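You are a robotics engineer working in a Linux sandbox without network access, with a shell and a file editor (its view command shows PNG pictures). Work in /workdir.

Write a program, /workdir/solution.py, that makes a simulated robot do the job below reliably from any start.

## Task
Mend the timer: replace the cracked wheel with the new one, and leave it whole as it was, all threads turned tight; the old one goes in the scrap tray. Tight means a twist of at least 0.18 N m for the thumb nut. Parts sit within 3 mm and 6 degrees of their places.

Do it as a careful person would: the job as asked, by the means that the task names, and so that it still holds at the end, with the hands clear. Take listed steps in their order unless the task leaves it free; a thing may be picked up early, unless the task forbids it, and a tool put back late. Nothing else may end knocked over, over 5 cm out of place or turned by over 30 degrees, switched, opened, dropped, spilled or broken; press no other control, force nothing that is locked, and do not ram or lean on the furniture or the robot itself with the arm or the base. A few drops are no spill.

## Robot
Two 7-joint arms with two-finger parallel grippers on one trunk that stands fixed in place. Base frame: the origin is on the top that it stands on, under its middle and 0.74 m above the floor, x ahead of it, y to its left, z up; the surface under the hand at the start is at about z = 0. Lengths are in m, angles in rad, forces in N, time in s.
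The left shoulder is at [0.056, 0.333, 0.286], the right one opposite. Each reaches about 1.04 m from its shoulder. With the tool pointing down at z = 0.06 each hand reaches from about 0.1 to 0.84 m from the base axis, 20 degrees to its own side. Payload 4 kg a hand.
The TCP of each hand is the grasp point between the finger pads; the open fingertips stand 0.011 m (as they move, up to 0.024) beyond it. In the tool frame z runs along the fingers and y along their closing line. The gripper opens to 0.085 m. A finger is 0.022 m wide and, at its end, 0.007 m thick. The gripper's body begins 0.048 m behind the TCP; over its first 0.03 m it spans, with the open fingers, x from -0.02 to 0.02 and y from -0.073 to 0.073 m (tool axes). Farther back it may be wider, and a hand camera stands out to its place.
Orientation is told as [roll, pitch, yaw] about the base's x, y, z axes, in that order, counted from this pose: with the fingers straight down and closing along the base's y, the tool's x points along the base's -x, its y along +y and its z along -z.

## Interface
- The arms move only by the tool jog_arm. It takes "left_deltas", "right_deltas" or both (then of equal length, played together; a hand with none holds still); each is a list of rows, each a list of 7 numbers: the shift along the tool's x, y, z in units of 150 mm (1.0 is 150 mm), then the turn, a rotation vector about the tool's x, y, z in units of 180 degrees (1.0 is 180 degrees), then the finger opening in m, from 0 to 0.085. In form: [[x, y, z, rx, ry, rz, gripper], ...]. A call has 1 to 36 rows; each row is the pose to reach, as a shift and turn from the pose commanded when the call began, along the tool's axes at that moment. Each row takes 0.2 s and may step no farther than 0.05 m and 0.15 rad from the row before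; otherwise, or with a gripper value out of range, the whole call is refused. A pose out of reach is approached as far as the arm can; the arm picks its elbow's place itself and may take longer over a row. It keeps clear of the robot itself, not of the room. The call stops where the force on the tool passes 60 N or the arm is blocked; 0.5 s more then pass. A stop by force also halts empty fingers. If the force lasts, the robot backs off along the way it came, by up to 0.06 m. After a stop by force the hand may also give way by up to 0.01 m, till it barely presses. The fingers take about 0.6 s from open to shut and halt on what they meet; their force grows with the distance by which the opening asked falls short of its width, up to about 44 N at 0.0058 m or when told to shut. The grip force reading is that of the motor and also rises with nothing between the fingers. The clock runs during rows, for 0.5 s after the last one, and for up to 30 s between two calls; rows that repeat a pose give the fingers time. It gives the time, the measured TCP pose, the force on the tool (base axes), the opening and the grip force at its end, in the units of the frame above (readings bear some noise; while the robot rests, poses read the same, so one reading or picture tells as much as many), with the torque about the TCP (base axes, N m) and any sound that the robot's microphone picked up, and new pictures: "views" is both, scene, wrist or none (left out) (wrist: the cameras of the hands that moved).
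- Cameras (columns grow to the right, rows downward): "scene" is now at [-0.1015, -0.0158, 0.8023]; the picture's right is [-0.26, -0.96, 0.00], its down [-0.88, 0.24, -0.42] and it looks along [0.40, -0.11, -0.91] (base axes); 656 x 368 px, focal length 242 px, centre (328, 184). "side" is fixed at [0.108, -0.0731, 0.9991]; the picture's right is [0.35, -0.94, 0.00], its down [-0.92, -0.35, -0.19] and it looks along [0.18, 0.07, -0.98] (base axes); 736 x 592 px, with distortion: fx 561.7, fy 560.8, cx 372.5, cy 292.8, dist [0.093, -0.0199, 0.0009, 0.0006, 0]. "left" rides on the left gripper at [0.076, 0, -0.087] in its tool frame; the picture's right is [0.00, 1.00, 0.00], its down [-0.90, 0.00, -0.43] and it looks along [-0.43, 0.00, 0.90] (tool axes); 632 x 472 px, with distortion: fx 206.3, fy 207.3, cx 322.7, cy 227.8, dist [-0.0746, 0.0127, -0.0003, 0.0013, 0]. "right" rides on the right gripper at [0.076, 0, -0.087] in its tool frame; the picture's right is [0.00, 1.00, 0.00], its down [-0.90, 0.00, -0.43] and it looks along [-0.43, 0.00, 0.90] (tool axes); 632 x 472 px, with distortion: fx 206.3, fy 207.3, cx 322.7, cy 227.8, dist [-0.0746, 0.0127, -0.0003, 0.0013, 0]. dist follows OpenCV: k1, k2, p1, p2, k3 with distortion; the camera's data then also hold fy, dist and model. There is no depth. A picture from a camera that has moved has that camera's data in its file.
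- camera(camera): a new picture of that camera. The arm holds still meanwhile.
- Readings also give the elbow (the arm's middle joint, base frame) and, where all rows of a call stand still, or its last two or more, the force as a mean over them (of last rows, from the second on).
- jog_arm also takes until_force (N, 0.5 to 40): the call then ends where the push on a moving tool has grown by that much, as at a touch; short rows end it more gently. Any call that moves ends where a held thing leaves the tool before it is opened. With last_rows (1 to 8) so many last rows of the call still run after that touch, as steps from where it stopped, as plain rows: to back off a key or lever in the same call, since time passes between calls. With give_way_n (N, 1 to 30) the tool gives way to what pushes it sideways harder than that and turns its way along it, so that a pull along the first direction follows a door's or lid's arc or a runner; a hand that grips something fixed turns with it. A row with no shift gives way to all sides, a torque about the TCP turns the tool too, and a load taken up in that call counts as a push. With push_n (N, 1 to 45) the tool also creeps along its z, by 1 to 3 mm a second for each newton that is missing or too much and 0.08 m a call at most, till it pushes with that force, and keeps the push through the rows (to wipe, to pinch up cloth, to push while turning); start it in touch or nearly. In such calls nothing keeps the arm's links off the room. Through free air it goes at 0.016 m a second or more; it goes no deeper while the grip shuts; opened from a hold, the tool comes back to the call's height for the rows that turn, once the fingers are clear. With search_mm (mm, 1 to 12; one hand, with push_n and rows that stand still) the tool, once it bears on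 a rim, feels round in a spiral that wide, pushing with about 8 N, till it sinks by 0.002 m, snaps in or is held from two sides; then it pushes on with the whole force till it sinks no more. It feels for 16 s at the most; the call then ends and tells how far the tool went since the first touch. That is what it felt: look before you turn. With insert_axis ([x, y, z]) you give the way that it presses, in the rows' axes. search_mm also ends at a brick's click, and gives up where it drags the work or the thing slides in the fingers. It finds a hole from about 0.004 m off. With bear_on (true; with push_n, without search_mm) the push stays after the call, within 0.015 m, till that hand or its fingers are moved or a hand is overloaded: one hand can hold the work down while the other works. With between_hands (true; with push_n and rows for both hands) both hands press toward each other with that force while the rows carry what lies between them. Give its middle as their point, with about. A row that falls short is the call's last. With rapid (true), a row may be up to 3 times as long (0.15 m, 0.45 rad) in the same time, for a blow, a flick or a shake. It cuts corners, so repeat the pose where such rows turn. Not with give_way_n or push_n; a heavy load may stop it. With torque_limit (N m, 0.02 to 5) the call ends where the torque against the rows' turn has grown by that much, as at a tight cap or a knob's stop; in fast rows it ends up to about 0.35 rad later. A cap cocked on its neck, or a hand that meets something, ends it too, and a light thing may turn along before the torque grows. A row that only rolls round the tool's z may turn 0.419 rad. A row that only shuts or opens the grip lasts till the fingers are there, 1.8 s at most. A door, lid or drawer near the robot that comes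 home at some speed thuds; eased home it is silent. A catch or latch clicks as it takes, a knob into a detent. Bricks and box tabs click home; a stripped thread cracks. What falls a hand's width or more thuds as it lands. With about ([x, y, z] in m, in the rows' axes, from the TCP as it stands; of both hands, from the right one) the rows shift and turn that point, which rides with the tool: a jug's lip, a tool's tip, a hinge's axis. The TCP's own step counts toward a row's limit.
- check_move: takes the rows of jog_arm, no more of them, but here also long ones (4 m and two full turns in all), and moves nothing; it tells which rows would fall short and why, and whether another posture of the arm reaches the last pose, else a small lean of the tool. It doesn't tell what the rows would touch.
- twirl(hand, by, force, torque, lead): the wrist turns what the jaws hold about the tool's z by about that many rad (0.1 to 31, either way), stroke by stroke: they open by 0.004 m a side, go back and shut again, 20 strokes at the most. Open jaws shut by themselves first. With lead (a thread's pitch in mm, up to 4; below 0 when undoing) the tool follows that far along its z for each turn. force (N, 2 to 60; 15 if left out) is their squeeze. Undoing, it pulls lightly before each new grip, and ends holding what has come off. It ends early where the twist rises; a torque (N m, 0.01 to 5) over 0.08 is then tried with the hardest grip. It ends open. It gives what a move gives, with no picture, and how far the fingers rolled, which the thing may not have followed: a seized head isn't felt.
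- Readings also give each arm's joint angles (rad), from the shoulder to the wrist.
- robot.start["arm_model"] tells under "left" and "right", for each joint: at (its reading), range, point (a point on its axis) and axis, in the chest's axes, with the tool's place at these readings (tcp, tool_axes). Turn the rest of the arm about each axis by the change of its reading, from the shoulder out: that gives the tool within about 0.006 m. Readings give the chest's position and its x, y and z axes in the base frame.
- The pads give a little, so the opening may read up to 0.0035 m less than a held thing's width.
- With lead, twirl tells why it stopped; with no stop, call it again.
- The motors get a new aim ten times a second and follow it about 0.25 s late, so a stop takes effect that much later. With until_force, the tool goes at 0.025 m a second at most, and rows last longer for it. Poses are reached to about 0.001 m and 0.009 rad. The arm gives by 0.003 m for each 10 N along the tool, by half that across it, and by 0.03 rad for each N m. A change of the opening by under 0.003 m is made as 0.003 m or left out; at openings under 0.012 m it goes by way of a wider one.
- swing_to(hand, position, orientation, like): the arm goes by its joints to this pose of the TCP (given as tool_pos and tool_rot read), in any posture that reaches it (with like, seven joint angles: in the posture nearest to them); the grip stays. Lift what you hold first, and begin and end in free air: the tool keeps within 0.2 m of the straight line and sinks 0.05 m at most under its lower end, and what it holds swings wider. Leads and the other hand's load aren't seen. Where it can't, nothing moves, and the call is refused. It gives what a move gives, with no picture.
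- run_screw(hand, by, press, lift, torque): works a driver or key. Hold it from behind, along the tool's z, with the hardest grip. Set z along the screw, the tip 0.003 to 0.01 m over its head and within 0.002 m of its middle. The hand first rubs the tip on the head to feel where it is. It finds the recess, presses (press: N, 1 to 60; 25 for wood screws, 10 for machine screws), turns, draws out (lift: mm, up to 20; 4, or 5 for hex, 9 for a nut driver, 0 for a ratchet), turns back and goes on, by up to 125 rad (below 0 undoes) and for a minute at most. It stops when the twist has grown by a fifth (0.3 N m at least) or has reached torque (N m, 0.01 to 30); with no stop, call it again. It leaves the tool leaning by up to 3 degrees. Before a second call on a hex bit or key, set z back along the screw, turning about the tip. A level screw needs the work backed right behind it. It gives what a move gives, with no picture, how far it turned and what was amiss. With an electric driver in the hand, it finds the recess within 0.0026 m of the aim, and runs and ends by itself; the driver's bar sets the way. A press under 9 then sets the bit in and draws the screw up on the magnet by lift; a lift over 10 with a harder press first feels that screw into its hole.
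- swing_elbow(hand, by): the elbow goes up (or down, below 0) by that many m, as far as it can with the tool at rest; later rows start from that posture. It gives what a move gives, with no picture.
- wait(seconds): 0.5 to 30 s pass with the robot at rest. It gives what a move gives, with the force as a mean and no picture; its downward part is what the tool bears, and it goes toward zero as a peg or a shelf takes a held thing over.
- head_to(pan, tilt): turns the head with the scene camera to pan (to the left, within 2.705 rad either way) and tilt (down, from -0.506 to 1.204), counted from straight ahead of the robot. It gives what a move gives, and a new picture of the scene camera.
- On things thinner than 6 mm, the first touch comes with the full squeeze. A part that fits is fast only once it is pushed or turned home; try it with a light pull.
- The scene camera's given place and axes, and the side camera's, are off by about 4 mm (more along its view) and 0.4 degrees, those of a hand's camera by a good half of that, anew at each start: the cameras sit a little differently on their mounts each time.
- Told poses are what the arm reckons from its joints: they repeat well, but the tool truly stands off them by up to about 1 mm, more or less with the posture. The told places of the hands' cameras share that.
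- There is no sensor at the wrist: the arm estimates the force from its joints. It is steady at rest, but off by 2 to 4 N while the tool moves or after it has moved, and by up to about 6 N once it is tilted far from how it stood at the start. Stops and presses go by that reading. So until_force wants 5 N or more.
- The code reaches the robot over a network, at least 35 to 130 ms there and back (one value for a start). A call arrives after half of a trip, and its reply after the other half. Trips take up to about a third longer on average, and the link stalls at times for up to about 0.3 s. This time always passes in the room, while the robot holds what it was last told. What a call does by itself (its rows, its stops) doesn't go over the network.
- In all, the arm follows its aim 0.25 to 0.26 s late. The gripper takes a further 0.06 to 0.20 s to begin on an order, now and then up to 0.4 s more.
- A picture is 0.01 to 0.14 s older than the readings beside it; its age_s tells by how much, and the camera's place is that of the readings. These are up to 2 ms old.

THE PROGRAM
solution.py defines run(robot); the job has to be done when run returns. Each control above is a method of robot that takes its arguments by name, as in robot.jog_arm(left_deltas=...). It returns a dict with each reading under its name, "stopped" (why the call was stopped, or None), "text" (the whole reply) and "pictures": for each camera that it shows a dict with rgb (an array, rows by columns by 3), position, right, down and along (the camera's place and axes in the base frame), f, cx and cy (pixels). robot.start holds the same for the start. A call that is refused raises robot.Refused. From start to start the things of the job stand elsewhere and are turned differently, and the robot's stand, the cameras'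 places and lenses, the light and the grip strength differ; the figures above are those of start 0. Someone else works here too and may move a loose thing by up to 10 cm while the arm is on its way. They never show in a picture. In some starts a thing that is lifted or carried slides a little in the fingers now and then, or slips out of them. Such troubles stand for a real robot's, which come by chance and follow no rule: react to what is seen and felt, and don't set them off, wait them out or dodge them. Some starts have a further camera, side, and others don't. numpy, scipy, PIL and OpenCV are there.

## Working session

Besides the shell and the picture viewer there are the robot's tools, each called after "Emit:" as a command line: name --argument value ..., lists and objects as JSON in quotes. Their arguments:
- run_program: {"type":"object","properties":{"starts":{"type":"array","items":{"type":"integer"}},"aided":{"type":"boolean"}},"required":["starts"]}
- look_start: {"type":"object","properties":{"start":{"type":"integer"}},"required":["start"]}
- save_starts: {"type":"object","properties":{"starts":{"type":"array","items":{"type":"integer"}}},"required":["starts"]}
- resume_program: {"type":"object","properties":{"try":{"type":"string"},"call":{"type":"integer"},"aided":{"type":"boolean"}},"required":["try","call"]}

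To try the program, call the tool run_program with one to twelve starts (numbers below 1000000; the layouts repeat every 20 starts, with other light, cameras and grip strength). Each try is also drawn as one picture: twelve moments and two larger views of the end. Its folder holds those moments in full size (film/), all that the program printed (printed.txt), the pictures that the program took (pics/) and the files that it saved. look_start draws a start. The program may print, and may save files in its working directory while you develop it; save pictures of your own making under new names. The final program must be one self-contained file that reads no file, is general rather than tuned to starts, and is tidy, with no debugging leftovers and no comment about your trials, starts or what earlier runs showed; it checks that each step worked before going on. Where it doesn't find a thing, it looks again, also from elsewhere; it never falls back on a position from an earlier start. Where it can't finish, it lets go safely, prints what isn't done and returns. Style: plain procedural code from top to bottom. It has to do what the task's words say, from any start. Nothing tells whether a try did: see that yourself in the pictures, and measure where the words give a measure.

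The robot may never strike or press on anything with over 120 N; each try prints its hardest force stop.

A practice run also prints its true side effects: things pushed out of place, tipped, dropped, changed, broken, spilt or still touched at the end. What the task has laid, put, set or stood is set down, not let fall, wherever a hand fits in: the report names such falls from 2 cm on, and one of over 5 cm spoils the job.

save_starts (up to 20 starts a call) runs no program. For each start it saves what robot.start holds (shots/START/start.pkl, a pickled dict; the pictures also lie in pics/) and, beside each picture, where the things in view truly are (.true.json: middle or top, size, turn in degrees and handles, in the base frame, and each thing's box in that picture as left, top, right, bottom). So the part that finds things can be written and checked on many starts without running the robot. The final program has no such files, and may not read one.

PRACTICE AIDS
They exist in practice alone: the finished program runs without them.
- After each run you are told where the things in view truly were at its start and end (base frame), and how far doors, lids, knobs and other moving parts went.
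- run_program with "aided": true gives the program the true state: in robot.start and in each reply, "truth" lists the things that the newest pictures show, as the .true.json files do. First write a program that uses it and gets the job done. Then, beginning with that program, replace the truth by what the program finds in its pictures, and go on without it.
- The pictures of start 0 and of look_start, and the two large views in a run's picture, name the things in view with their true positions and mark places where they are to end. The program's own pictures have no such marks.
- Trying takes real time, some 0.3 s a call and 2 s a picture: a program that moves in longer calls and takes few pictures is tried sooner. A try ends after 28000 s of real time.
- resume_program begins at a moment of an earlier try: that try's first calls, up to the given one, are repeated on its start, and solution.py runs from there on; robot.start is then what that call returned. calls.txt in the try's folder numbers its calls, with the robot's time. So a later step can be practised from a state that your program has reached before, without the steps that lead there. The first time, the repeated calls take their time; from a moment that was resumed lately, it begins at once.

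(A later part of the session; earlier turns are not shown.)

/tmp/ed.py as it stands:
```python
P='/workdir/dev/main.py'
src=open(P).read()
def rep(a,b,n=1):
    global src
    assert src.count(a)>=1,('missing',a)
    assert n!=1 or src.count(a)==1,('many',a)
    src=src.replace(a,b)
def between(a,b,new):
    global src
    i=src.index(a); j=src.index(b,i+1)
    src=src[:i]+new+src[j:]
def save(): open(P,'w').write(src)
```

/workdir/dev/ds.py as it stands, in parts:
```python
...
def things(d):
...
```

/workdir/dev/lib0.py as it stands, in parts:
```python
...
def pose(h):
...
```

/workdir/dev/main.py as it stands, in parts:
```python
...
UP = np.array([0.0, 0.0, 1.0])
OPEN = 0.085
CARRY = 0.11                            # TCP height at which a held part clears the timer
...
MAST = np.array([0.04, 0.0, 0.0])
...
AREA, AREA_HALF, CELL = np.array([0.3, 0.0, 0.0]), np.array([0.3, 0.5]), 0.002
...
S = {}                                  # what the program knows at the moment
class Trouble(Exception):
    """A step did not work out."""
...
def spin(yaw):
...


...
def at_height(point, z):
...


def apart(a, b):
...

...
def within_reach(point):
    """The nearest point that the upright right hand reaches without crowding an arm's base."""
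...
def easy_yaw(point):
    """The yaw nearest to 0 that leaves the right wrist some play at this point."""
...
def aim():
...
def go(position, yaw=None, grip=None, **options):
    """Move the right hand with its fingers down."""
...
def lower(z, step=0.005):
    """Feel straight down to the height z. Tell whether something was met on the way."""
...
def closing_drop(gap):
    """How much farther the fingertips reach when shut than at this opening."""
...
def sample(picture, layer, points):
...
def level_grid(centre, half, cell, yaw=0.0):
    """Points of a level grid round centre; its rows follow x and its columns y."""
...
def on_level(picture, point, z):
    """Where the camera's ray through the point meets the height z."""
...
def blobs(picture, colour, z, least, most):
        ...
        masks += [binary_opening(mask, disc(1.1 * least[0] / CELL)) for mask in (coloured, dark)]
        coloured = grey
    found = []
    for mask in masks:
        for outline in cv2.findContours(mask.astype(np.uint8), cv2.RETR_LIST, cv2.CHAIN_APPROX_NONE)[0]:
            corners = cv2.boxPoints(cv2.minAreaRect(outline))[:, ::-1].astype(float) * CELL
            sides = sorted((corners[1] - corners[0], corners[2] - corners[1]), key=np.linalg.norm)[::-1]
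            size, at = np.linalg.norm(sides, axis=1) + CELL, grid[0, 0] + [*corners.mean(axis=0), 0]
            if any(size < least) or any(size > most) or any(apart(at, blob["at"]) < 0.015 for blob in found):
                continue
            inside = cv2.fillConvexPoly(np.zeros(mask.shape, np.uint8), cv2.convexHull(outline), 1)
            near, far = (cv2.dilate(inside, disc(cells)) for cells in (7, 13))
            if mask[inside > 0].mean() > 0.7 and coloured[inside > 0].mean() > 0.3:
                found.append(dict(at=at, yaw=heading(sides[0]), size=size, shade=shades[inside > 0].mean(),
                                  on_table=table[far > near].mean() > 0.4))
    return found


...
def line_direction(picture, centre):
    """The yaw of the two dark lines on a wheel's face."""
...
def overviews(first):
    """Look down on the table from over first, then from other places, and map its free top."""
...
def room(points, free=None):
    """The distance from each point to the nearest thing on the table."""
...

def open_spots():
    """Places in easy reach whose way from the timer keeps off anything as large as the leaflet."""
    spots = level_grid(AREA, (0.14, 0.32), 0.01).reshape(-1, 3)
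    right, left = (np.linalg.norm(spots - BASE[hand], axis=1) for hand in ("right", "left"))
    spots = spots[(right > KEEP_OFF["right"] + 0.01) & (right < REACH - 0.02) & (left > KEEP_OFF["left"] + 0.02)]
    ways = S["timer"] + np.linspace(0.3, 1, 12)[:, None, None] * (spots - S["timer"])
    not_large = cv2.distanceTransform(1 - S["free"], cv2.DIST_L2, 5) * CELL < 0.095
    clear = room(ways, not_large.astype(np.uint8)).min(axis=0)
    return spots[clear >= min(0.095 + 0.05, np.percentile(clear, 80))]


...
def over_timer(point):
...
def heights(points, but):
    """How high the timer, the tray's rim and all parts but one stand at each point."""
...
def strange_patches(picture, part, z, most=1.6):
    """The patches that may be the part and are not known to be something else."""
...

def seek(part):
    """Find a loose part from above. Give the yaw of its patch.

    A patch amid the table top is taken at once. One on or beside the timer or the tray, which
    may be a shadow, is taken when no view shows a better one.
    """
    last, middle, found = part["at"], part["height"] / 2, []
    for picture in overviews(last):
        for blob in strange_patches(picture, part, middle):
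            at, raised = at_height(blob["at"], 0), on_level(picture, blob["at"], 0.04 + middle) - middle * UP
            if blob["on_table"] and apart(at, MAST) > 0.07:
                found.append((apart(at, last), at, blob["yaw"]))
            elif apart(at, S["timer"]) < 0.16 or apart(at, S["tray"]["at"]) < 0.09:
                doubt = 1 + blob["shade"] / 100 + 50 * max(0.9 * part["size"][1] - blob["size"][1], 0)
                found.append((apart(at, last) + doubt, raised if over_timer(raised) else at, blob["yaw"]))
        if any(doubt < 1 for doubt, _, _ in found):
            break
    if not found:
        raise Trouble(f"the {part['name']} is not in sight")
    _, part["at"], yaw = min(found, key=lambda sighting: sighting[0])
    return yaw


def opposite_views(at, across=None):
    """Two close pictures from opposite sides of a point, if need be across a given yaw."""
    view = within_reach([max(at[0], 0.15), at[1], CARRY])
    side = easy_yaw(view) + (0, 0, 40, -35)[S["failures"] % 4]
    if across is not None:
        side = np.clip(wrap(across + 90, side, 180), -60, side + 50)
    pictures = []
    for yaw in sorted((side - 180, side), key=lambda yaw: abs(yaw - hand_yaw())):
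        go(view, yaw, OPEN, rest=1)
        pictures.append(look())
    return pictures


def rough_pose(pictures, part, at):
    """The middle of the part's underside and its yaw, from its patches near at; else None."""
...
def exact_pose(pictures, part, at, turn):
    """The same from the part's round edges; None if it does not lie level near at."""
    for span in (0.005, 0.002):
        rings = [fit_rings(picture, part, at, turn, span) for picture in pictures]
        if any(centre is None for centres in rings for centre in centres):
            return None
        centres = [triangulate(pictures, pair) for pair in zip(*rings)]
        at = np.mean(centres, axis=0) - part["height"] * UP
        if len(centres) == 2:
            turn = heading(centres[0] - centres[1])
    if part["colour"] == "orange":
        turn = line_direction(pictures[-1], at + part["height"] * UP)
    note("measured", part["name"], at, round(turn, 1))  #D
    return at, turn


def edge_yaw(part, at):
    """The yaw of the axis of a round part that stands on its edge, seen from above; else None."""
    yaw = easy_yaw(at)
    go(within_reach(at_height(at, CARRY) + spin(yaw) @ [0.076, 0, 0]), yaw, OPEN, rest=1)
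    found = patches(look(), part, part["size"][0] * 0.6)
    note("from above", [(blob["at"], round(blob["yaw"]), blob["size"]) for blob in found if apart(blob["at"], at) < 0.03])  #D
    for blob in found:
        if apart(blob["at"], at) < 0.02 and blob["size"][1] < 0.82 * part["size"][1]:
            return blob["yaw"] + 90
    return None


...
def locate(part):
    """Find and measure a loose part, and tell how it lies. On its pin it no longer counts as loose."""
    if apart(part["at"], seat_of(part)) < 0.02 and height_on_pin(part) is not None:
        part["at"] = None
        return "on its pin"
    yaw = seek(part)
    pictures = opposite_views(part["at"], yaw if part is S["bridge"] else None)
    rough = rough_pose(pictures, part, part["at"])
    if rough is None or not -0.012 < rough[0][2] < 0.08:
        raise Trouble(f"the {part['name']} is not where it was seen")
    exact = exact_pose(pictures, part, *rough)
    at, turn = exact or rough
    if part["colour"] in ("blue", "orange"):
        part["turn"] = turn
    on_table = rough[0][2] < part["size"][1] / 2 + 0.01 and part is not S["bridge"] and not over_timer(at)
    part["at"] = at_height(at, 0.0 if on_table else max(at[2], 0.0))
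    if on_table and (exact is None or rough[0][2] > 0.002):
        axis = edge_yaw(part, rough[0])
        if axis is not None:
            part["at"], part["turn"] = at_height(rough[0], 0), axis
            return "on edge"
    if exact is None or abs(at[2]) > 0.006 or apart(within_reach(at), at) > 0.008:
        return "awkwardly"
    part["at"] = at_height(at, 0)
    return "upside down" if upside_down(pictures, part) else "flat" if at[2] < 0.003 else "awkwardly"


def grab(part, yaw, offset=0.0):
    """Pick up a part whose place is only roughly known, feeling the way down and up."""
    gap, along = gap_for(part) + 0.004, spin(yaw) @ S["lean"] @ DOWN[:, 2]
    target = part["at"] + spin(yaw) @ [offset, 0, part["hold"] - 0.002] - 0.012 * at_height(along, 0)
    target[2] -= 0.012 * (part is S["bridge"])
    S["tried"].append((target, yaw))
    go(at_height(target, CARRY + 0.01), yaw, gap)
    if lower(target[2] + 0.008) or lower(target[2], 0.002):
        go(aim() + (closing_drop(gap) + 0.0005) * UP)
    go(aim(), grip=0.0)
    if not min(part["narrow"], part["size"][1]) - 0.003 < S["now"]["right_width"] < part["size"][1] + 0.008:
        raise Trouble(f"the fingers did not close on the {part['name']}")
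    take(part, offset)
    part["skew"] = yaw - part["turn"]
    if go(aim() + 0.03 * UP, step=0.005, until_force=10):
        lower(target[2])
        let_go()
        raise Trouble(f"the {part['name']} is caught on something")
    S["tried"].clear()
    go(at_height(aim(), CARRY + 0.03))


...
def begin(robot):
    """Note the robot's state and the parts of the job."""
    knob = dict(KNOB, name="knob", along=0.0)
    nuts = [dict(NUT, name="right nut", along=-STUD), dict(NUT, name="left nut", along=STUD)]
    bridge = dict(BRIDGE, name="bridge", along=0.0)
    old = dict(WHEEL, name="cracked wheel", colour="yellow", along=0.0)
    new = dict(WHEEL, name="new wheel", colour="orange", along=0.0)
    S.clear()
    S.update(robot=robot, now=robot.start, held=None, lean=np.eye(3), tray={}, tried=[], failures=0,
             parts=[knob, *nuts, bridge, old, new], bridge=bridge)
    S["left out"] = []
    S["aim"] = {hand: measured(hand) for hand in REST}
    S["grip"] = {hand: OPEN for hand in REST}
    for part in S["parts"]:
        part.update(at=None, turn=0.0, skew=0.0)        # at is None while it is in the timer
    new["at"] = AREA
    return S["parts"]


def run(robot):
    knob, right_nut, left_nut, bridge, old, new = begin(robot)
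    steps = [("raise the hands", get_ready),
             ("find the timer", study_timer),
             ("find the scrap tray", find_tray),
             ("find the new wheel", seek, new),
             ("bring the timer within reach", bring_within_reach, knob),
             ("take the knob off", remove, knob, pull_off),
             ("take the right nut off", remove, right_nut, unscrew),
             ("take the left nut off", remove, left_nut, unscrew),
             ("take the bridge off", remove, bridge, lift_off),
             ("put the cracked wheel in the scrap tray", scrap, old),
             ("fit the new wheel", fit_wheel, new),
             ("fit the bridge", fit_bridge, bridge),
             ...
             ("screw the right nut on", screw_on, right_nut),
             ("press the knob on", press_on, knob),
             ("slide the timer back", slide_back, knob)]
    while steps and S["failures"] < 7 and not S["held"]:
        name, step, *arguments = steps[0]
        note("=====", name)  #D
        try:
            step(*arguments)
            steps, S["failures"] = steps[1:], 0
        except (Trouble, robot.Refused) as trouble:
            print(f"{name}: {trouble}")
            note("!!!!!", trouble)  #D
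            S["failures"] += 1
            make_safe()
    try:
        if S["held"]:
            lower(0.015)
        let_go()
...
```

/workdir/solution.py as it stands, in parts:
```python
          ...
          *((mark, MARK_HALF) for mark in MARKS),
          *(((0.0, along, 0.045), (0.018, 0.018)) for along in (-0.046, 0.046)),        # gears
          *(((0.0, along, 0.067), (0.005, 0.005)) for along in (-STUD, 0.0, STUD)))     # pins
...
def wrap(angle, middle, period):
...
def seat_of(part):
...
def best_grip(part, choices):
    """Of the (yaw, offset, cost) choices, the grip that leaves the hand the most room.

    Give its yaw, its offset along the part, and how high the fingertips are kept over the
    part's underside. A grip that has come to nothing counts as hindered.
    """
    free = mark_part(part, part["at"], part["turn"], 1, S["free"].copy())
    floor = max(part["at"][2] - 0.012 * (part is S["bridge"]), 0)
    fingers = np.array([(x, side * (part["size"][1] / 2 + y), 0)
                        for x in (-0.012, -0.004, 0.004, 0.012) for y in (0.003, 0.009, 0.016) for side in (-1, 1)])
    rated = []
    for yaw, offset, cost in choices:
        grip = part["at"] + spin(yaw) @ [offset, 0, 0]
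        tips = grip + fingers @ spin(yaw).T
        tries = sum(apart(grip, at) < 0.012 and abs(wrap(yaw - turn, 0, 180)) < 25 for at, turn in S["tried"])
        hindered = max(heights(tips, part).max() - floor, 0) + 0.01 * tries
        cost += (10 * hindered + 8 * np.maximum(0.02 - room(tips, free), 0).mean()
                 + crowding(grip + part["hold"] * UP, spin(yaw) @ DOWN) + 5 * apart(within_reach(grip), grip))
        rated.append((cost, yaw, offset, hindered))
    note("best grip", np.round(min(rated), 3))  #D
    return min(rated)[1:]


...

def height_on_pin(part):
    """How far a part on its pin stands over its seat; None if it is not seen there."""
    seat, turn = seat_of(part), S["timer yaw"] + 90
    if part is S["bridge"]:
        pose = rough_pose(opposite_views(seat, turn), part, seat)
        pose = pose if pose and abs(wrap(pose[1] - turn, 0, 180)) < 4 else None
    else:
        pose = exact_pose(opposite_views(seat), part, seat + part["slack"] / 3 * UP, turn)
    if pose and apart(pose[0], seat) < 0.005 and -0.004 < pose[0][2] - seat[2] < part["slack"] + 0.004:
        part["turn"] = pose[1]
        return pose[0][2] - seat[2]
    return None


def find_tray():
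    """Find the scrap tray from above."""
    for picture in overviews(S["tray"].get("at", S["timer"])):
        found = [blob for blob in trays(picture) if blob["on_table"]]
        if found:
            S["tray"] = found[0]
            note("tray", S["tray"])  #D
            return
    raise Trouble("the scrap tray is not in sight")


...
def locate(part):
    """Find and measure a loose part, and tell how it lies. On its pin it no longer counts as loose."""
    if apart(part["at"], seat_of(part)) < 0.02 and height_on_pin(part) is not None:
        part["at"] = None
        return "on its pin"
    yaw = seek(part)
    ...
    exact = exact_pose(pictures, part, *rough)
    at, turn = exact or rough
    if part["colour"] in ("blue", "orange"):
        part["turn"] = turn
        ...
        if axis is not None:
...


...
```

```bash
cd /workdir && cp dev/main.py dev/main_v4.py && cat > /tmp/e6.py <<'E'
exec(open('/tmp/ed.py').read())
# colour check
rep('''    if part["colour"] == "orange":
        turn = line_direction(pictures[-1], at + part["height"] * UP)
''','''    top, colour = at + part["height"] * UP, "grey" if part["colour"] == "black" else part["colour"]
    face = level_grid(top, [part["size"][1] / 3] * 2, 0.001)
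    if max(sample(picture, colour, face).mean() for picture in pictures) < 0.4:
        return None
    if colour == "orange":
        turn = line_direction(pictures[-1], top)
''')
# blobs cut off by the map's edge
rep('''            if any(size < least) or any(size > most) or any(apart(at, blob["at"]) < 0.015 for blob in found):
                continue
''','''            cut_off = outline[..., 1].max() == len(mask) - 1
            known = any(apart(at, blob["at"]) < 0.015 for blob in found)
            if any(size < least) or any(size > most) or cut_off or known:
                continue
''')
# clearance from large things
rep('''def open_spots():
    """Places in easy reach whose way from the timer keeps off anything as large as the leaflet."""
''','''def headroom(points):
    """The distance from each point to the nearest thing as large as the leaflet."""
    outside = cv2.distanceTransform(1 - S["free"], cv2.DIST_L2, 5) * CELL < 0.095
    return room(points, outside.astype(np.uint8)) - 0.095


def open_spots():
    """Places in easy reach whose way from the timer keeps off large things."""
''')
rep('''    not_large = cv2.distanceTransform(1 - S["free"], cv2.DIST_L2, 5) * CELL < 0.095
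    clear = room(ways, not_large.astype(np.uint8)).min(axis=0)
    return spots[clear >= min(0.095 + 0.05, np.percentile(clear, 80))]
''','''    clear = headroom(ways).min(axis=0)
    return spots[clear >= min(0.05, np.percentile(clear, 80))]
''')
rep('''    view = within_reach([max(at[0], 0.15), at[1], CARRY])
    side = easy_yaw''','''    views = level_grid(np.array([max(at[0], 0.15), at[1], CARRY]), (0.05, 0.05), 0.01).reshape(-1, 3)
    cost = np.linalg.norm(views - views.mean(axis=0), axis=1) + 3 * np.maximum(0.05 - headroom(views), 0)
    view = within_reach(views[cost.argmin()])
    side = easy_yaw''')
rep('''    yaw = easy_yaw(at)
    go(within_reach(at_height(at, CARRY) + spin(yaw) @ [0.076, 0, 0]), yaw, OPEN, rest=1)
''','''    yaws = easy_yaw(at) - np.arange(0, 181, 45)
    views = np.array([at_height(at, CARRY) + spin(yaw) @ [0.076, 0, 0] for yaw in yaws])
    best = np.minimum(headroom(views), 0.04).argmax()
    go(within_reach(views[best]), yaws[best], OPEN, rest=1)
''')
# sightings that came to nothing
between('def seek(part):','def opposite_views','''def seek(part):
    """Look for a loose part from above. Give its rough place and the yaw of its patch.

    A patch amid the table top is taken at once. One on or beside the timer or the tray, which may
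    be a shadow, or one that a closer look did not bear out, is taken when no view shows a better.
    """
    last, middle, found = part["at"], part["height"] / 2, []
    for picture in overviews(last):
        for blob in strange_patches(picture, part, middle):
            at = at_height(blob["at"], 0)
            if blob["on_table"] and apart(at, MAST) > 0.07:
                doubt = 0.0
            elif apart(at, S["timer"]) < 0.16 or apart(at, S["tray"]["at"]) < 0.09:
                doubt = 1 + blob["shade"] / 100 + 50 * max(0.9 * part["size"][1] - blob["size"][1], 0)
                raised = on_level(picture, blob["at"], 0.04 + middle) - middle * UP
                at = raised if over_timer(raised) else at
            else:
                continue
            doubt += apart(at, last) + 2 * sum(apart(at, place) < 0.03 for place in S["mistaken"])
            found.append((doubt, at, blob["yaw"]))
        if any(doubt < 1 for doubt, _, _ in found):
            break
    if not found:
        raise Trouble(f"the {part['name']} is not in sight")
    return min(found, key=lambda sighting: sighting[0])[1:]


def find_new_wheel(wheel):
    wheel["at"] = seek(wheel)[0]


''')
rep('("find the new wheel", seek, new)','("find the new wheel", find_new_wheel, new)')
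between('    yaw = seek(part)\n','    exact = exact_pose(pictures, part, *rough)','''    sighted, yaw = seek(part)
    pictures = opposite_views(sighted, yaw if part is S["bridge"] else None)
    rough = rough_pose(pictures, part, sighted)
    if rough is None or not -0.012 < rough[0][2] < 0.08:
        S["mistaken"].append(sighted)
        raise Trouble(f"the {part['name']} is not where it was seen")
''')
rep('''    part["at"] = at_height(at, 0.0 if on_table else max(at[2], 0.0))
''','''    under = np.median(heights(level_grid(at, [part["size"][1] / 3] * 2, 0.002), part))
    part["at"] = at_height(at, 0.0 if on_table else max(at[2], min(under, at[2] + 0.01), 0.0))
''')
rep('tray={}, tried=[], failures=0,','tray={}, tried=[], mistaken=[], failures=0,')
rep('''            steps, S["failures"] = steps[1:], 0
''','''            steps, S["failures"], S["mistaken"] = steps[1:], 0, []
''')
# closing in two stages
rep('''    if lower(target[2] + 0.008) or lower(target[2], 0.002):
        go(aim() + (closing_drop(gap) + 0.0005) * UP)
    go(aim(), grip=0.0)
''','''    touched, lowest = lower(target[2] + 0.008) or lower(target[2], 0.002), aim()
    for width in (part["size"][1] - 0.008, 0.0):
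        if touched:
            go(lowest + (closing_drop(gap) - closing_drop(width)) * UP)
        go(aim(), grip=width)
        if S["now"]["right_width"] > width + 0.002:
            break
    go(aim(), grip=0.0)
''')
save()
E
python /tmp/e6.py && dev/build dev/t_chaos.py && python - <<'E'
import numpy as np
cd=lambda g:0.057 - np.sqrt(0.057 ** 2 - (g / 2 - 0.005) ** 2)
for g in (0.068,0.052,0.044,0.056,0.04,0.032,0.05,0.026,0): print(g,round(cd(g),4))
E
```

```text
1502 solution.py
0.068 0.0079
0.052 0.004
0.044 0.0026
0.056 0.0048
0.04 0.002
0.032 0.0011
0.05 0.0036
0.026 0.0006
0 0.0002
```

Emit:
run_program --starts '[0,18,4,8,10,19,33,35]' --aided true

```text
start 0: the program ran to its end; ended at 1227 s after 615 calls; force stops 0; side effects: none; picture: runs/020_start0/film.png
truly, at the start (base frame, m): timer bridge middle [0.24, 0.1, 0.05], turned -90.0 degrees; ratchet gear middle [0.24, 0.145, 0.037], turned -90.0 degrees; new wheel middle [0.372, -0.067, 0.007], turned 174.0 degrees; timer gear middle [0.24, 0.053, 0.037], turned -90.0 degrees; thumb nut middle [0.24, 0.18, 0.061], turned -90.0 degrees; thumb nut middle [0.24, 0.02, 0.061], turned -90.0 degrees; winding knob middle [0.24, 0.1, 0.066], turned -90.0 degrees; cracked wheel middle [0.24, 0.1, 0.037], turned -90.0 degrees; meter scrap top [0.27, -0.23, 0.004], turned -90.0 degrees; leaflet middle [0.586, 0.009, 0.133], turned -87.0 degrees; scrap tray middle [0.27, -0.23, 0.015], turned -90.0 degrees; token timer chassis middle [0.24, 0.1, 0.034], turned -90.0 degrees
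truly, at the end (base frame, m): timer bridge middle [0.237, 0.098, 0.05], turned -90.0 degrees; ratchet gear middle [0.238, 0.143, 0.037], turned -90.0 degrees; new wheel middle [0.238, 0.098, 0.037], turned 91.0 degrees; timer gear middle [0.238, 0.052, 0.037], turned -90.0 degrees; thumb nut middle [0.238, 0.179, 0.061], turned -107.0 degrees; thumb nut middle [0.238, 0.019, 0.061], turned 143.0 degrees; winding knob middle [0.238, 0.099, 0.066], turned -2.0 degrees; cracked wheel middle [0.27, -0.23, 0.011], turned 1.0 degrees; meter scrap top [0.27, -0.23, 0.004], turned -90.0 degrees; leaflet middle [0.586, 0.009, 0.133], turned -87.0 degrees; scrap tray middle [0.27, -0.23, 0.015], turned -90.0 degrees; repairs book middle [0.6, 0.62, 0.007], turned -10.0 degrees; token timer chassis middle [0.238, 0.099, 0.034], turned -90.0 degrees
forced drop new wheel
fit the new wheel: the new wheel slipped out of the fingers
forced drop left nut
screw the left nut on: the left nut slipped out of the fingers
press the knob on: the fingers did not close on the knob
forced drop knob
press the knob on: the knob slipped out of the fingers
The timer is mended.

start 18: the program ran to its end; ended at 1154 s after 585 calls; force stops 0; side effects: none; picture: runs/020_start18/film.png
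truly, at the start (base frame, m): timer bridge middle [0.29, 0.1, 0.05], turned -90.0 degrees; ratchet gear middle [0.29, 0.145, 0.037], turned -90.0 degrees; new wheel middle [0.321, -0.061, 0.007], turned -123.0 degrees; timer gear middle [0.29, 0.053, 0.037], turned -90.0 degrees; thumb nut middle [0.29, 0.18, 0.061], turned -90.0 degrees; thumb nut middle [0.29, 0.02, 0.061], turned -90.0 degrees; winding knob middle [0.29, 0.1, 0.066], turned -90.0 degrees; cracked wheel middle [0.29, 0.1, 0.037], turned -90.0 degrees; meter scrap top [0.32, -0.23, 0.004], turned -90.0 degrees; leaflet middle [0.547, 0.02, 0.133], turned -98.0 degrees; token timer chassis middle [0.29, 0.1, 0.034], turned -90.0 degrees; scrap tray middle [0.32, -0.23, 0.015], turned -90.0 degrees
truly, at the end (base frame, m): timer bridge middle [0.291, 0.099, 0.05], turned -90.0 degrees; ratchet gear middle [0.291, 0.144, 0.037], turned -90.0 degrees; new wheel middle [0.291, 0.099, 0.037], turned 91.0 degrees; timer gear middle [0.29, 0.052, 0.037], turned -90.0 degrees; thumb nut middle [0.291, 0.179, 0.061], turned -150.0 degrees; thumb nut middle [0.29, 0.019, 0.061], turned -166.0 degrees; winding knob middle [0.291, 0.099, 0.066], turned -91.0 degrees; cracked wheel middle [0.32, -0.23, 0.011], turned 2.0 degrees; meter scrap top [0.32, -0.23, 0.004], turned -90.0 degrees; leaflet middle [0.547, 0.02, 0.133], turned -98.0 degrees; scrap tray middle [0.32, -0.23, 0.015], turned -90.0 degrees; token timer chassis middle [0.291, 0.099, 0.034], turned -90.0 degrees; repairs book middle [0.65, 0.62, 0.007], turned -10.0 degrees
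forced drop left nut
take the left nut off: the left nut slipped out of the fingers
forced drop cracked wheel
put the cracked wheel in the scrap tray: the cracked wheel slipped out of the fingers
forced drop new wheel
fit the new wheel: the new wheel slipped out of the fingers
screw the left nut on: the left nut slid down over the thread, as it does upside down
press the knob on: the fingers did not close on the knob
The timer is mended.

start 4: the program ran to its end; ended at 1407 s after 664 calls; force stops 0; side effects: none; picture: runs/020_start4/film.png
truly, at the start (base frame, m): timer bridge middle [0.29, 0.15, 0.05], turned -90.0 degrees; new wheel middle [0.214, -0.055, 0.007], turned 167.0 degrees; thumb nut middle [0.29, 0.23, 0.061], turned -90.0 degrees; thumb nut middle [0.29, 0.07, 0.061], turned -90.0 degrees; winding knob middle [0.29, 0.15, 0.066], turned -90.0 degrees; cracked wheel middle [0.29, 0.15, 0.037], turned -90.0 degrees; meter scrap top [0.383, -0.088, 0.004], turned 96.0 degrees; scrap tray middle [0.383, -0.088, 0.015], turned 96.0 degrees; leaflet middle [0.64, 0.035, 0.133], turned -89.0 degrees; token timer chassis middle [0.29, 0.15, 0.034], turned -90.0 degrees; repairs book middle [0.65, 0.67, 0.007], turned -10.0 degrees
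truly, at the end (base frame, m): timer bridge middle [0.291, 0.15, 0.05], turned -90.0 degrees; new wheel middle [0.291, 0.149, 0.037], turned -89.0 degrees; thumb nut middle [0.29, 0.229, 0.061], turned -145.0 degrees; thumb nut middle [0.291, 0.069, 0.061], turned -102.0 degrees; winding knob middle [0.291, 0.149, 0.066], turned -90.0 degrees; cracked wheel middle [0.383, -0.088, 0.011], turned -179.0 degrees; meter scrap top [0.383, -0.088, 0.004], turned 96.0 degrees; scrap tray middle [0.383, -0.088, 0.015], turned 96.0 degrees; leaflet middle [0.64, 0.035, 0.133], turned -89.0 degrees; repairs book middle [0.65, 0.67, 0.007], turned -10.0 degrees; porch mug middle [0.65, -0.4, 0.048], turned 50.0 degrees
forced drop right nut
take the right nut off: the right nut slipped out of the fingers
forced drop cracked wheel
put the cracked wheel in the scrap tray: the cracked wheel slipped out of the fingers
forced drop new wheel
fit the new wheel: the new wheel slipped out of the fingers
forced flip left nut
screw the left nut on: the left nut slid down over the thread, as it does upside down
The timer is mended.

start 8: the program ran to its end; ended at 1396 s after 650 calls; force stops 0; side effects: none; picture: runs/020_start8/film.png
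truly, at the start (base frame, m): timer bridge middle [0.29, 0.1, 0.05], turned -90.0 degrees; ratchet gear middle [0.29, 0.145, 0.037], turned -90.0 degrees; new wheel middle [0.158, -0.143, 0.007], turned 127.0 degrees; timer gear middle [0.29, 0.053, 0.037], turned -90.0 degrees; thumb nut middle [0.29, 0.18, 0.061], turned -90.0 degrees; thumb nut middle [0.29, 0.02, 0.061], turned -90.0 degrees; winding knob middle [0.29, 0.1, 0.066], turned -90.0 degrees; cracked wheel middle [0.29, 0.1, 0.037], turned -90.0 degrees; meter scrap top [0.349, -0.134, 0.004], turned 164.0 degrees; leaflet middle [0.514, 0.17, 0.133], turned -96.0 degrees; scrap tray middle [0.349, -0.134, 0.015], turned 164.0 degrees; token timer chassis middle [0.29, 0.1, 0.034], turned -90.0 degrees
truly, at the end (base frame, m): timer bridge middle [0.289, 0.099, 0.05], turned -90.0 degrees; ratchet gear middle [0.29, 0.145, 0.037], turned -90.0 degrees; new wheel middle [0.29, 0.1, 0.037], turned -89.0 degrees; timer gear middle [0.29, 0.053, 0.037], turned -90.0 degrees; thumb nut middle [0.29, 0.18, 0.061], turned -124.0 degrees; thumb nut middle [0.29, 0.02, 0.061], turned 177.0 degrees; winding knob middle [0.29, 0.1, 0.066], turned -90.0 degrees; cracked wheel middle [0.345, -0.134, 0.011], turned -104.0 degrees; meter scrap top [0.349, -0.134, 0.004], turned 164.0 degrees; scrap tray middle [0.349, -0.134, 0.015], turned 164.0 degrees; leaflet middle [0.514, 0.17, 0.133], turned -96.0 degrees; token timer chassis middle [0.29, 0.1, 0.034], turned -90.0 degrees; repairs book middle [0.65, 0.62, 0.007], turned -10.0 degrees
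forced drop new wheel
fit the new wheel: the new wheel slipped out of the fingers
forced drop left nut
screw the left nut on: the left nut slipped out of the fingers
forced flip right nut
screw the right nut on: the right nut slid down over the thread, as it does upside down
The timer is mended.

start 10: the program ran to its end; ended at 1334 s after 639 calls; force stops 0; side effects: none; picture: runs/020_start10/film.png
truly, at the start (base frame, m): timer bridge middle [0.29, 0.1, 0.05], turned -90.0 degrees; ratchet gear middle [0.29, 0.145, 0.037], turned -90.0 degrees; new wheel middle [0.43, 0.087, 0.007], turned 86.0 degrees; timer gear middle [0.29, 0.053, 0.037], turned -90.0 degrees; thumb nut middle [0.29, 0.18, 0.061], turned -90.0 degrees; thumb nut middle [0.29, 0.02, 0.061], turned -90.0 degrees; winding knob middle [0.29, 0.1, 0.066], turned -90.0 degrees; cracked wheel middle [0.29, 0.1, 0.037], turned -90.0 degrees; meter scrap top [0.306, -0.198, 0.004], turned -131.0 degrees; leaflet middle [0.635, 0.236, 0.133], turned -94.0 degrees; scrap tray middle [0.306, -0.198, 0.015], turned -131.0 degrees; repairs book middle [0.65, 0.62, 0.007], turned -10.0 degrees; token timer chassis middle [0.29, 0.1, 0.034], turned -90.0 degrees; porch mug middle [0.65, -0.45, 0.048], turned 50.0 degrees
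truly, at the end (base frame, m): timer bridge middle [0.291, 0.1, 0.05], turned -90.0 degrees; ratchet gear middle [0.291, 0.145, 0.037], turned -90.0 degrees; new wheel middle [0.291, 0.099, 0.037], turned 89.0 degrees; timer gear middle [0.291, 0.052, 0.037], turned -94.0 degrees; thumb nut middle [0.291, 0.179, 0.061], turned 153.0 degrees; thumb nut middle [0.29, 0.019, 0.061], turned 134.0 degrees; winding knob middle [0.29, 0.099, 0.066], turned 98.0 degrees; cracked wheel middle [0.312, -0.195, 0.011], turned 50.0 degrees; meter scrap top [0.312, -0.196, 0.004], turned -130.0 degrees; scrap tray middle [0.312, -0.196, 0.015], turned -130.0 degrees; token timer chassis middle [0.29, 0.099, 0.034], turned -90.0 degrees; repairs book middle [0.65, 0.62, 0.007], turned -10.0 degrees
forced drop bridge
take the bridge off: the bridge slipped out of the fingers
take the bridge off: the fingers did not close on the bridge
take the bridge off: the fingers did not close on the bridge
take the bridge off: the fingers did not close on the bridge
forced drop cracked wheel
put the cracked wheel in the scrap tray: the cracked wheel slipped out of the fingers
forced flip knob
forced drop knob
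press the knob on: the knob slipped out of the fingers
The timer is mended.

start 19: the program ran to its end; ended at 1280 s after 606 calls; force stops 0; side effects: none; picture: runs/020_start19/film.png
truly, at the start (base frame, m): timer bridge middle [0.29, 0.1, 0.05], turned -90.0 degrees; ratchet gear middle [0.29, 0.145, 0.037], turned -90.0 degrees; new wheel middle [0.206, -0.11, 0.007], turned -58.0 degrees; timer gear middle [0.29, 0.053, 0.037], turned -90.0 degrees; thumb nut middle [0.29, 0.18, 0.061], turned -90.0 degrees; thumb nut middle [0.29, 0.02, 0.061], turned -90.0 degrees; winding knob middle [0.29, 0.1, 0.066], turned -90.0 degrees; cracked wheel middle [0.29, 0.1, 0.037], turned -90.0 degrees; meter scrap top [0.32, -0.23, 0.004], turned -90.0 degrees; leaflet middle [0.58, 0.165, 0.133], turned -109.0 degrees; token timer chassis middle [0.29, 0.1, 0.034], turned -90.0 degrees; scrap tray middle [0.32, -0.23, 0.015], turned -90.0 degrees
truly, at the end (base frame, m): timer bridge middle [0.291, 0.1, 0.05], turned -90.0 degrees; ratchet gear middle [0.29, 0.144, 0.037], turned -90.0 degrees; new wheel middle [0.29, 0.1, 0.037], turned -89.0 degrees; timer gear middle [0.29, 0.052, 0.037], turned -90.0 degrees; thumb nut middle [0.29, 0.179, 0.061], turned -75.0 degrees; thumb nut middle [0.29, 0.019, 0.061], turned 124.0 degrees; winding knob middle [0.29, 0.099, 0.066], turned 136.0 degrees; cracked wheel middle [0.322, -0.229, 0.011], turned -5.0 degrees; meter scrap top [0.32, -0.23, 0.004], turned -90.0 degrees; scrap tray middle [0.32, -0.23, 0.015], turned -90.0 degrees; token timer chassis middle [0.29, 0.099, 0.034], turned -90.0 degrees; leaflet middle [0.582, 0.169, 0.133], turned -109.0 degrees; repairs book middle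 [0.65, 0.62, 0.007], turned -10.0 degrees
forced drop right nut
take the right nut off: the right nut slipped out of the fingers
forced drop left nut
take the left nut off: the left nut slipped out of the fingers
forced drop bridge
take the bridge off: the bridge slipped out of the fingers
forced flip knob
The timer is mended.

start 33: the program ran to its end; ended at 1196 s after 556 calls; force stops 0; side effects: none; picture: runs/020_start33/film.png
truly, at the start (base frame, m): timer bridge middle [0.24, 0.15, 0.05], turned -90.0 degrees; ratchet gear middle [0.24, 0.195, 0.037], turned -90.0 degrees; new wheel middle [0.275, -0.056, 0.007], turned 73.0 degrees; timer gear middle [0.24, 0.103, 0.037], turned -90.0 degrees; thumb nut middle [0.24, 0.23, 0.061], turned -90.0 degrees; thumb nut middle [0.24, 0.07, 0.061], turned -90.0 degrees; winding knob middle [0.24, 0.15, 0.066], turned -90.0 degrees; cracked wheel middle [0.24, 0.15, 0.037], turned -90.0 degrees; meter scrap top [0.27, -0.18, 0.004], turned -90.0 degrees; leaflet middle [0.51, 0.068, 0.133], turned -99.0 degrees; scrap tray middle [0.27, -0.18, 0.015], turned -90.0 degrees; token timer chassis middle [0.24, 0.15, 0.034], turned -90.0 degrees
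truly, at the end (base frame, m): timer bridge middle [0.24, 0.149, 0.05], turned -91.0 degrees; ratchet gear middle [0.24, 0.194, 0.037], turned -90.0 degrees; new wheel middle [0.239, 0.149, 0.037], turned 89.0 degrees; timer gear middle [0.24, 0.102, 0.037], turned -90.0 degrees; thumb nut middle [0.241, 0.229, 0.061], turned 123.0 degrees; thumb nut middle [0.239, 0.069, 0.061], turned 132.0 degrees; winding knob middle [0.24, 0.149, 0.066], turned 118.0 degrees; cracked wheel middle [0.27, -0.182, 0.011], turned 33.0 degrees; meter scrap top [0.269, -0.18, 0.004], turned -90.0 degrees; leaflet middle [0.51, 0.068, 0.133], turned -99.0 degrees; scrap tray middle [0.269, -0.18, 0.015], turned -90.0 degrees; repairs book middle [0.6, 0.67, 0.007], turned -10.0 degrees; porch mug middle [0.6, -0.4, 0.048], turned 50.0 degrees
forced drop cracked wheel
put the cracked wheel in the scrap tray: the cracked wheel slipped out of the fingers
forced flip knob
The timer is mended.

start 35: the program ran to its end; ended at 1358 s after 642 calls; force stops 0; side effects: none; picture: runs/020_start35/film.png
truly, at the start (base frame, m): timer bridge middle [0.19, 0.2, 0.05], turned -90.0 degrees; ratchet gear middle [0.19, 0.245, 0.037], turned -90.0 degrees; new wheel middle [0.251, 0.011, 0.007], turned 48.0 degrees; timer gear middle [0.19, 0.153, 0.037], turned -90.0 degrees; thumb nut middle [0.19, 0.28, 0.061], turned -90.0 degrees; thumb nut middle [0.19, 0.12, 0.061], turned -90.0 degrees; winding knob middle [0.19, 0.2, 0.066], turned -90.0 degrees; cracked wheel middle [0.19, 0.2, 0.037], turned -90.0 degrees; meter scrap top [0.22, -0.13, 0.004], turned -90.0 degrees; leaflet middle [0.463, 0.081, 0.133], turned -92.0 degrees; repairs book middle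 [0.55, 0.72, 0.007], turned -10.0 degrees; scrap tray middle [0.22, -0.13, 0.015], turned -90.0 degrees; token timer chassis middle [0.19, 0.2, 0.034], turned -90.0 degrees
truly, at the end (base frame, m): timer bridge middle [0.188, 0.2, 0.05], turned -85.0 degrees; ratchet gear middle [0.185, 0.245, 0.037], turned -86.0 degrees; new wheel middle [0.188, 0.2, 0.037], turned 93.0 degrees; timer gear middle [0.192, 0.154, 0.037], turned -86.0 degrees; thumb nut middle [0.182, 0.28, 0.061], turned -10.0 degrees; thumb nut middle [0.195, 0.121, 0.061], turned -119.0 degrees; winding knob middle [0.189, 0.2, 0.066], turned -88.0 degrees; cracked wheel middle [0.22, -0.13, 0.011], turned 67.0 degrees; meter scrap top [0.22, -0.13, 0.004], turned -90.0 degrees; leaflet middle [0.463, 0.081, 0.133], turned -92.0 degrees; porch mug middle [0.55, -0.35, 0.048], turned 50.0 degrees; scrap tray middle [0.22, -0.13, 0.015], turned -90.0 degrees; repairs book middle [0.55, 0.72, 0.007], turned -10.0 degrees
forced drop right nut
take the right nut off: the right nut slipped out of the fingers
forced drop left nut
take the left nut off: the left nut slipped out of the fingers
take the left nut off: the left nut is not where it was seen
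take the left nut off: the left nut is not where it was seen
take the left nut off: the left nut is caught on something
forced drop cracked wheel
put the cracked wheel in the scrap tray: the cracked wheel slipped out of the fingers
The timer is mended.
```

```bash
cd /workdir; f=runs/020_start10/log.txt; awk '/FORCED DROP bridge/{p=1} /===== put the cracked/{p=0} p' $f | grep "LIES\|best grip\|rough\|measured\|TRUE timer bridge\|!!!!\|until_force STOP\|w 0.0 " | sed 's/ Mz [-0-9.]*//; s/ q\[[^]]*\]//' | cut -c1-130 | head -50; echo; f=runs/020_start35/log.txt; awk '/FORCED DROP left nut/{p=1} /===== take the bridge/{p=0} p' $f | grep "LIES\|best grip\|rough\|measured\|TRUE thumb\|!!!!\|until_force STOP" | sed 's/ Mz [-0-9.]*//; s/ q\[[^]]*\]//' | cut -c1-130 | head -40; grep -B3 "TRUE leaflet" runs/020_start19/log.txt | tail -9 | cut -c1-160
```

```text
        TRUE timer bridge ([0.251, 0.1, 0.039], -88.0, 30)
#154 jog_ r4 t352.0 [0.1601, 0.1004, 0.11] [0.005, -0.004, -1.569] F[0.8, -1.4, -1.4] w 0.0 
    !!!!! the bridge slipped out of the fingers
    rough [0.2533 0.1005 0.0373] [(92, array([0.2503, 0.0592])), (92, array([0.2503, 0.0393]))]
    LIES bridge awkwardly [0.2533 0.1005 0.0373]
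    best grip [  0.277 -88.115  -0.02    0.02 ]
#166 jog_ r13 t373.9 [0.2528, 0.1216, 0.0637] [0.006, 0.002, -1.539] F[-1.1, 0.1, -0.4] w 0.0561 until_force STOP stopped in row 1
        TRUE timer bridge ([0.251, 0.1, 0.039], -88.0, 29)
#167 jog_ r6 t375.5 [0.2533, 0.1212, 0.0636] [0.005, 0.002, -1.537] F[-0.2, 0.7, 0.7] w 0.0563 until_force STOP stopped in row 5 (
        TRUE timer bridge ([0.25, 0.1, 0.039], -88.0, 28)
#171 jog_ r1 t379.8 [0.2527, 0.1204, 0.0673] [-0.005, -0.009, -1.538] F[-0.1, 0.4, -0.9] w 0.0 
        TRUE timer bridge ([0.237, 0.099, 0.03], -93.0, 0)
#172 jog_ r1 t380.6 [0.2527, 0.1205, 0.0674] [-0.005, -0.009, -1.539] F[-0.4, 0.6, -0.8] w 0.0 
    !!!!! the fingers did not close on the bridge
    rough [0.2375 0.0991 0.0298] [(87, array([0.2276, 0.0544])), (87, array([0.227 , 0.0501]))]
    measured bridge [0.2375 0.0992 0.0266] 86.9
    LIES bridge awkwardly [0.2375 0.0992 0.0266]
    best grip [  0.196 -93.111   0.04    0.011]
#188 jog_ r15 t410.8 [0.2357, 0.0594, 0.0568] [0.007, 0.003, -1.625] F[-0.6, -2.5, 0.1] w 0.0563 until_force STOP stopped in row 1
#189 jog_ r8 t412.3 [0.2353, 0.0594, 0.0569] [0.005, 0.004, -1.625] F[-0.9, -2.7, 0.6] w 0.0563 until_force STOP stopped in row 3 
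#193 jog_ r1 t416.3 [0.2364, 0.0592, 0.061] [-0.003, -0.003, -1.625] F[-1.1, -2.2, -0.7] w 0.0 
#194 jog_ r1 t417.1 [0.2364, 0.0593, 0.061] [-0.003, -0.003, -1.625] F[-1.0, -1.9, -0.5] w 0.0 
    !!!!! the fingers did not close on the bridge
    rough [0.2375 0.0991 0.0299] [(87, array([0.228 , 0.0546])), (87, array([0.2274, 0.0503]))]
    measured bridge [0.2376 0.0991 0.0264] 86.9
    LIES bridge awkwardly [0.2376 0.0991 0.0264]
    best grip [  0.205 -93.102   0.06    0.012]
#210 jog_ r16 t447.5 [0.2348, 0.039, 0.0564] [0.007, 0.0, -1.63] F[-1.2, -1.5, -0.6] w 0.0563 until_force STOP stopped in row 15 (
#211 jog_ r8 t448.8 [0.2347, 0.0392, 0.0566] [0.007, 0.001, -1.626] F[-1.2, -1.4, -0.7] w 0.0563 until_force STOP stopped in row 3
#215 jog_ r1 t452.6 [0.2355, 0.0392, 0.0607] [-0.004, 0.0, -1.627] F[-1.2, -2.0, -1.9] w 0.0 
#216 jog_ r1 t453.5 [0.2355, 0.0392, 0.0607] [-0.004, 0.0, -1.627] F[-1.3, -1.9, -1.9] w 0.0 
    !!!!! the fingers did not close on the bridge
    rough [0.2375 0.0992 0.0293] [(87, array([0.2267, 0.0538])), (87, array([0.2265, 0.0499]))]
    measured bridge [0.2376 0.0992 0.0259] 86.9
    LIES bridge awkwardly [0.2376 0.0992 0.026 ]
    best grip [  0.232 -93.101  -0.08    0.012]
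#233 jog_ r4 t485.4 [0.2418, 0.1807, 0.0457] [0.002, 0.004, -1.63] F[-0.5, -2.2, -0.3] w 0.0561 until_force STOP stopped in row 4 
#234 jog_ r7 t486.9 [0.2418, 0.1803, 0.0457] [0.002, 0.003, -1.621] F[-0.4, -1.9, -0.6] w 0.0561 until_force STOP stopped in row 4
        TRUE timer bridge ([0.237, 0.099, 0.06], -93.0, 0)
        TRUE timer bridge ([0.237, 0.099, 0.121], -93.0, 0)
        TRUE timer bridge ([0.161, 0.148, 0.121], -91.0, 0)
        TRUE timer bridge ([0.16, 0.148, 0.013], -91.0, 0)
#242 jog_ r15 t502.6 [0.1609, 0.2298, 0.0233] [-0.004, 0.0, -1.572] F[-1.6, -1.0, -0.5] w 0.04 until_force STOP stopped in row 11 
        TRUE timer bridge ([0.16, 0.148, 0.004], -91.0, 0)
#243 jog_ r9 t504.2 [0.1609, 0.2295, 0.0233] [-0.005, -0.001, -1.573] F[-1.8, -0.9, -1.3] w 0.04 until_force STOP stopped in row 5
        TRUE timer bridge ([0.16, 0.148, 0.004], -90.0, 0)
    rough [0.1615 0.148  0.0012] [(90, array([0.198, 0.046])), (90, array([0.198, 0.048]))]
    measured bridge [ 0.1609  0.1477 -0.0003] 89.6
    LIES bridge flat [0.1609 0.1477 0.    ]
    best grip [  0.022 -90.382   0.      0.   ]

        TRUE thumb nut ([0.215, 0.268, 0.067], 145.0, 0)
        TRUE thumb nut ([0.311, 0.052, 0.007], -145.0, 0)
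    !!!!! the left nut slipped out of the fingers
    !!!!! the left nut is not where it was seen
    !!!!! the left nut is not where it was seen
    rough [0.2146 0.2674 0.0668] [(135, array([0.0345, 0.0303])), (45, array([0.0317, 0.0317]))]
    measured left nut [0.2148 0.267  0.0604] 90.0
    LIES left nut awkwardly [0.2148 0.267  0.0604]
    best grip [  0.166 -90.      0.      0.   ]
#258 jog_ r6 t522.0 [0.2155, 0.267, 0.0875] [-0.009, 0.003, -1.569] F[-0.1, 1.9, -0.8] w 0.026 until_force STOP stopped in row 3 (
    !!!!! the left nut is caught on something
    measured left nut [0.2143 0.2667 0.0602] 91.9
    LIES left nut on its pin None
        TRUE thumb nut ([0.215, 0.268, 0.067], 147.0, 0)
        TRUE thumb nut ([0.215, 0.268, 0.068], -153.0, 1)
        TRUE thumb nut ([0.311, 0.052, 0.007], -145.0, 0)
        TRUE thumb nut ([0.215, 0.268, 0.067], -152.0, 0)
        TRUE thumb nut ([0.214, 0.268, 0.068], 87.0, 1)
        TRUE thumb nut ([0.311, 0.052, 0.007], -145.0, 0)
        TRUE thumb nut ([0.214, 0.267, 0.067], 87.0, 0)
        TRUE thumb nut ([0.214, 0.267, 0.069], -32.0, 0)
        TRUE thumb nut ([0.311, 0.052, 0.007], -145.0, 0)
        TRUE thumb nut ([0.214, 0.267, 0.067], -32.0, 0)
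        TRUE thumb nut ([0.214, 0.268, 0.068], -147.0, 1)
        TRUE thumb nut ([0.311, 0.052, 0.007], -145.0, 0)
        TRUE thumb nut ([0.214, 0.267, 0.067], -145.0, 0)
        TRUE thumb nut ([0.214, 0.267, 0.068], 96.0, 1)
        TRUE thumb nut ([0.311, 0.052, 0.007], -145.0, 0)
        TRUE thumb nut ([0.214, 0.267, 0.067], 96.0, 0)
        TRUE thumb nut ([0.214, 0.268, 0.068], -30.0, 1)
        TRUE thumb nut ([0.311, 0.052, 0.007], -145.0, 0)
        TRUE thumb nut ([0.214, 0.268, 0.074], -30.0, 1)
        TRUE thumb nut ([0.215, 0.268, 0.091], -30.0, 1)
        TRUE thumb nut ([0.311, 0.052, 0.007], -145.0, 0)
        TRUE thumb nut ([0.32, 0.261, 0.09], -70.0, 1)
        TRUE thumb nut ([0.321, 0.261, 0.016], -70.0, 1)
        TRUE thumb nut ([0.311, 0.052, 0.007], -145.0, 0)
#305 jog_ r15 t659.9 [0.32, 0.2604, 0.0267] [-0.006, -0.004, 0.005] F[-0.2, 1.6, -1.1] w 0.0249 until_force STOP stopped in row 10
        TRUE thumb nut ([0.321, 0.261, 0.007], -70.0, 1)
#306 jog_ r10 t661.4 [0.32, 0.2603, 0.0267] [-0.006, -0.005, 0.005] F[-0.3, 1.6, -1.1] w 0.0249 until_force STOP stopped in row 5 
        TRUE thumb nut ([0.29, 0.02, 0.061], -90.0, 0)
        TRUE winding knob ([0.29, 0.1, 0.066], -90.0, 0)
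        TRUE cracked wheel ([0.29, 0.1, 0.037], -90.0, 0)
        TRUE leaflet ([0.58, 0.165, 0.133], -109.0, 0)
--
    measured right nut [ 0.3848 -0.0676 -0.0003] 157.5
#108 jog_ r12 t218.4 [0.423, -0.0684, 0.1112] [0.001, 0.0, -1.59] F[-0.7, 2.3, 0.2] Mz 0.08 w 0.0847 q[0.1 0.7 1.8 0.4] 
#109 jog_ r13 t221.6 [0.4602, -0.069, 0.1107] [0.0, 0.0, -0.017] F[-3.1, 3.6, -0.8] Mz 0.15 w 0.0847 q[-0.   0.9  1.7  1.8] 
        TRUE leaflet ([0.582, 0.169, 0.133], -109.0, 0)
```

```bash
cd /workdir && cat > /tmp/e7.py <<'E'
exec(open('/tmp/ed.py').read())
between('def headroom(points):','def open_spots','''def headroom(points):
    """The distance from each point to the nearest thing as large as the leaflet."""
    outside_core = cv2.distanceTransform(1 - S["free"], cv2.DIST_L2, 5) * CELL < 0.095
    far = cv2.distanceTransform(outside_core.astype(np.uint8), cv2.DIST_L2, 5) * CELL > 0.135
    return room(points, S["free"] | far)


''')
rep('best = np.minimum(headroom(views), 0.04).argmax()','best = np.minimum(headroom(views), 0.08).argmax()')
rep('(0.018, 0.018)) for along','(0.02, 0.02)) for along')
rep('''    fingers = np.array([(x, side * (part["size"][1] / 2 + y), 0)
                        for x in (-0.012, -0.004, 0.004, 0.012) for y in (0.003, 0.009, 0.016) for side in (-1, 1)])
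''','''    fingers = np.array([(x, side * (part["size"][1] / 2 + y), 0) for side in (-1, 1)
                        for x in (-0.012, -0.004, 0.004, 0.012) for y in (0.003, 0.01, 0.017)])
''')
between('def height_on_pin(part):','def find_tray','''def over_seat(part, pose):
    """How far a part in this pose stands over its seat; None if that is not on its pin."""
    seat = seat_of(part)
    if pose and apart(pose[0], seat) < 0.005 and -0.004 < pose[0][2] - seat[2] < part["slack"] + 0.004:
        if part is not S["bridge"] or abs(wrap(pose[1] - S["timer yaw"] - 90, 0, 180)) < 4:
            part["turn"] = pose[1]
            return pose[0][2] - seat[2]
    return None


def height_on_pin(part):
    """How far a part is seen to stand over its seat; None if it is not seen on its pin."""
    seat, turn = seat_of(part), S["timer yaw"] + 90
    if part is S["bridge"]:
        return over_seat(part, rough_pose(opposite_views(seat, turn), part, seat))
    return over_seat(part, exact_pose(opposite_views(seat), part, seat + part["slack"] / 3 * UP, turn))


''')
rep('''    at, turn = exact or rough
''','''    if over_seat(part, exact) is not None:
        part["at"] = None
        return "on its pin"
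    at, turn = exact or rough
''')
save()
E
python /tmp/e7.py; dev/build final; awk 'length>110{print FILENAME":"FNR": "length": "$0}' solution.py; python -m pyflakes solution.py 2>&1 | head; for w in $(grep -o '^[A-Z_, ]* =' solution.py | tr -d '=,'); do c=$(grep -c "\b$w\b" solution.py); [ $c -lt 2 ] && echo unused $w; done; for w in $(grep -o '^def [a-z_]*' solution.py | cut -c5-); do c=$(grep -c "\b$w\b" solution.py); [ $c -lt 2 ] && echo unused $w; done; grep -n "note(\|force flip" solution.py
```

```text
1431 solution.py
solution.py:619: 113:     spots = spots[(right > KEEP_OFF["right"] + 0.01) & (right < REACH - 0.02) & (left > KEEP_OFF["left"] + 0.02)]
solution.py:683: 115:     outer, inner = (within(points, S["tray"]["at"], S["tray"]["yaw"], TRAY_SIZE / 2 - wall) for wall in (0, 0.007))
solution.py:684: 117:     return np.max([TRAY_RIM * (outer & ~inner)] + [within(points, *block) * block[0][2] for block in blocks], axis=0)
solution.py:990: 123:         choices = [(max(wrap(heading(base - at) + turn, -150, 360), -230), 0.0, abs(turn) / 1000) for turn in (-30, 0, 30)]
solution.py:1386: 113:     S.update(robot=robot, now=robot.start, held=None, lean=np.eye(3), tray={}, tried=[], mistaken=[], failures=0,
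python3.13: No module named pyflakes
```

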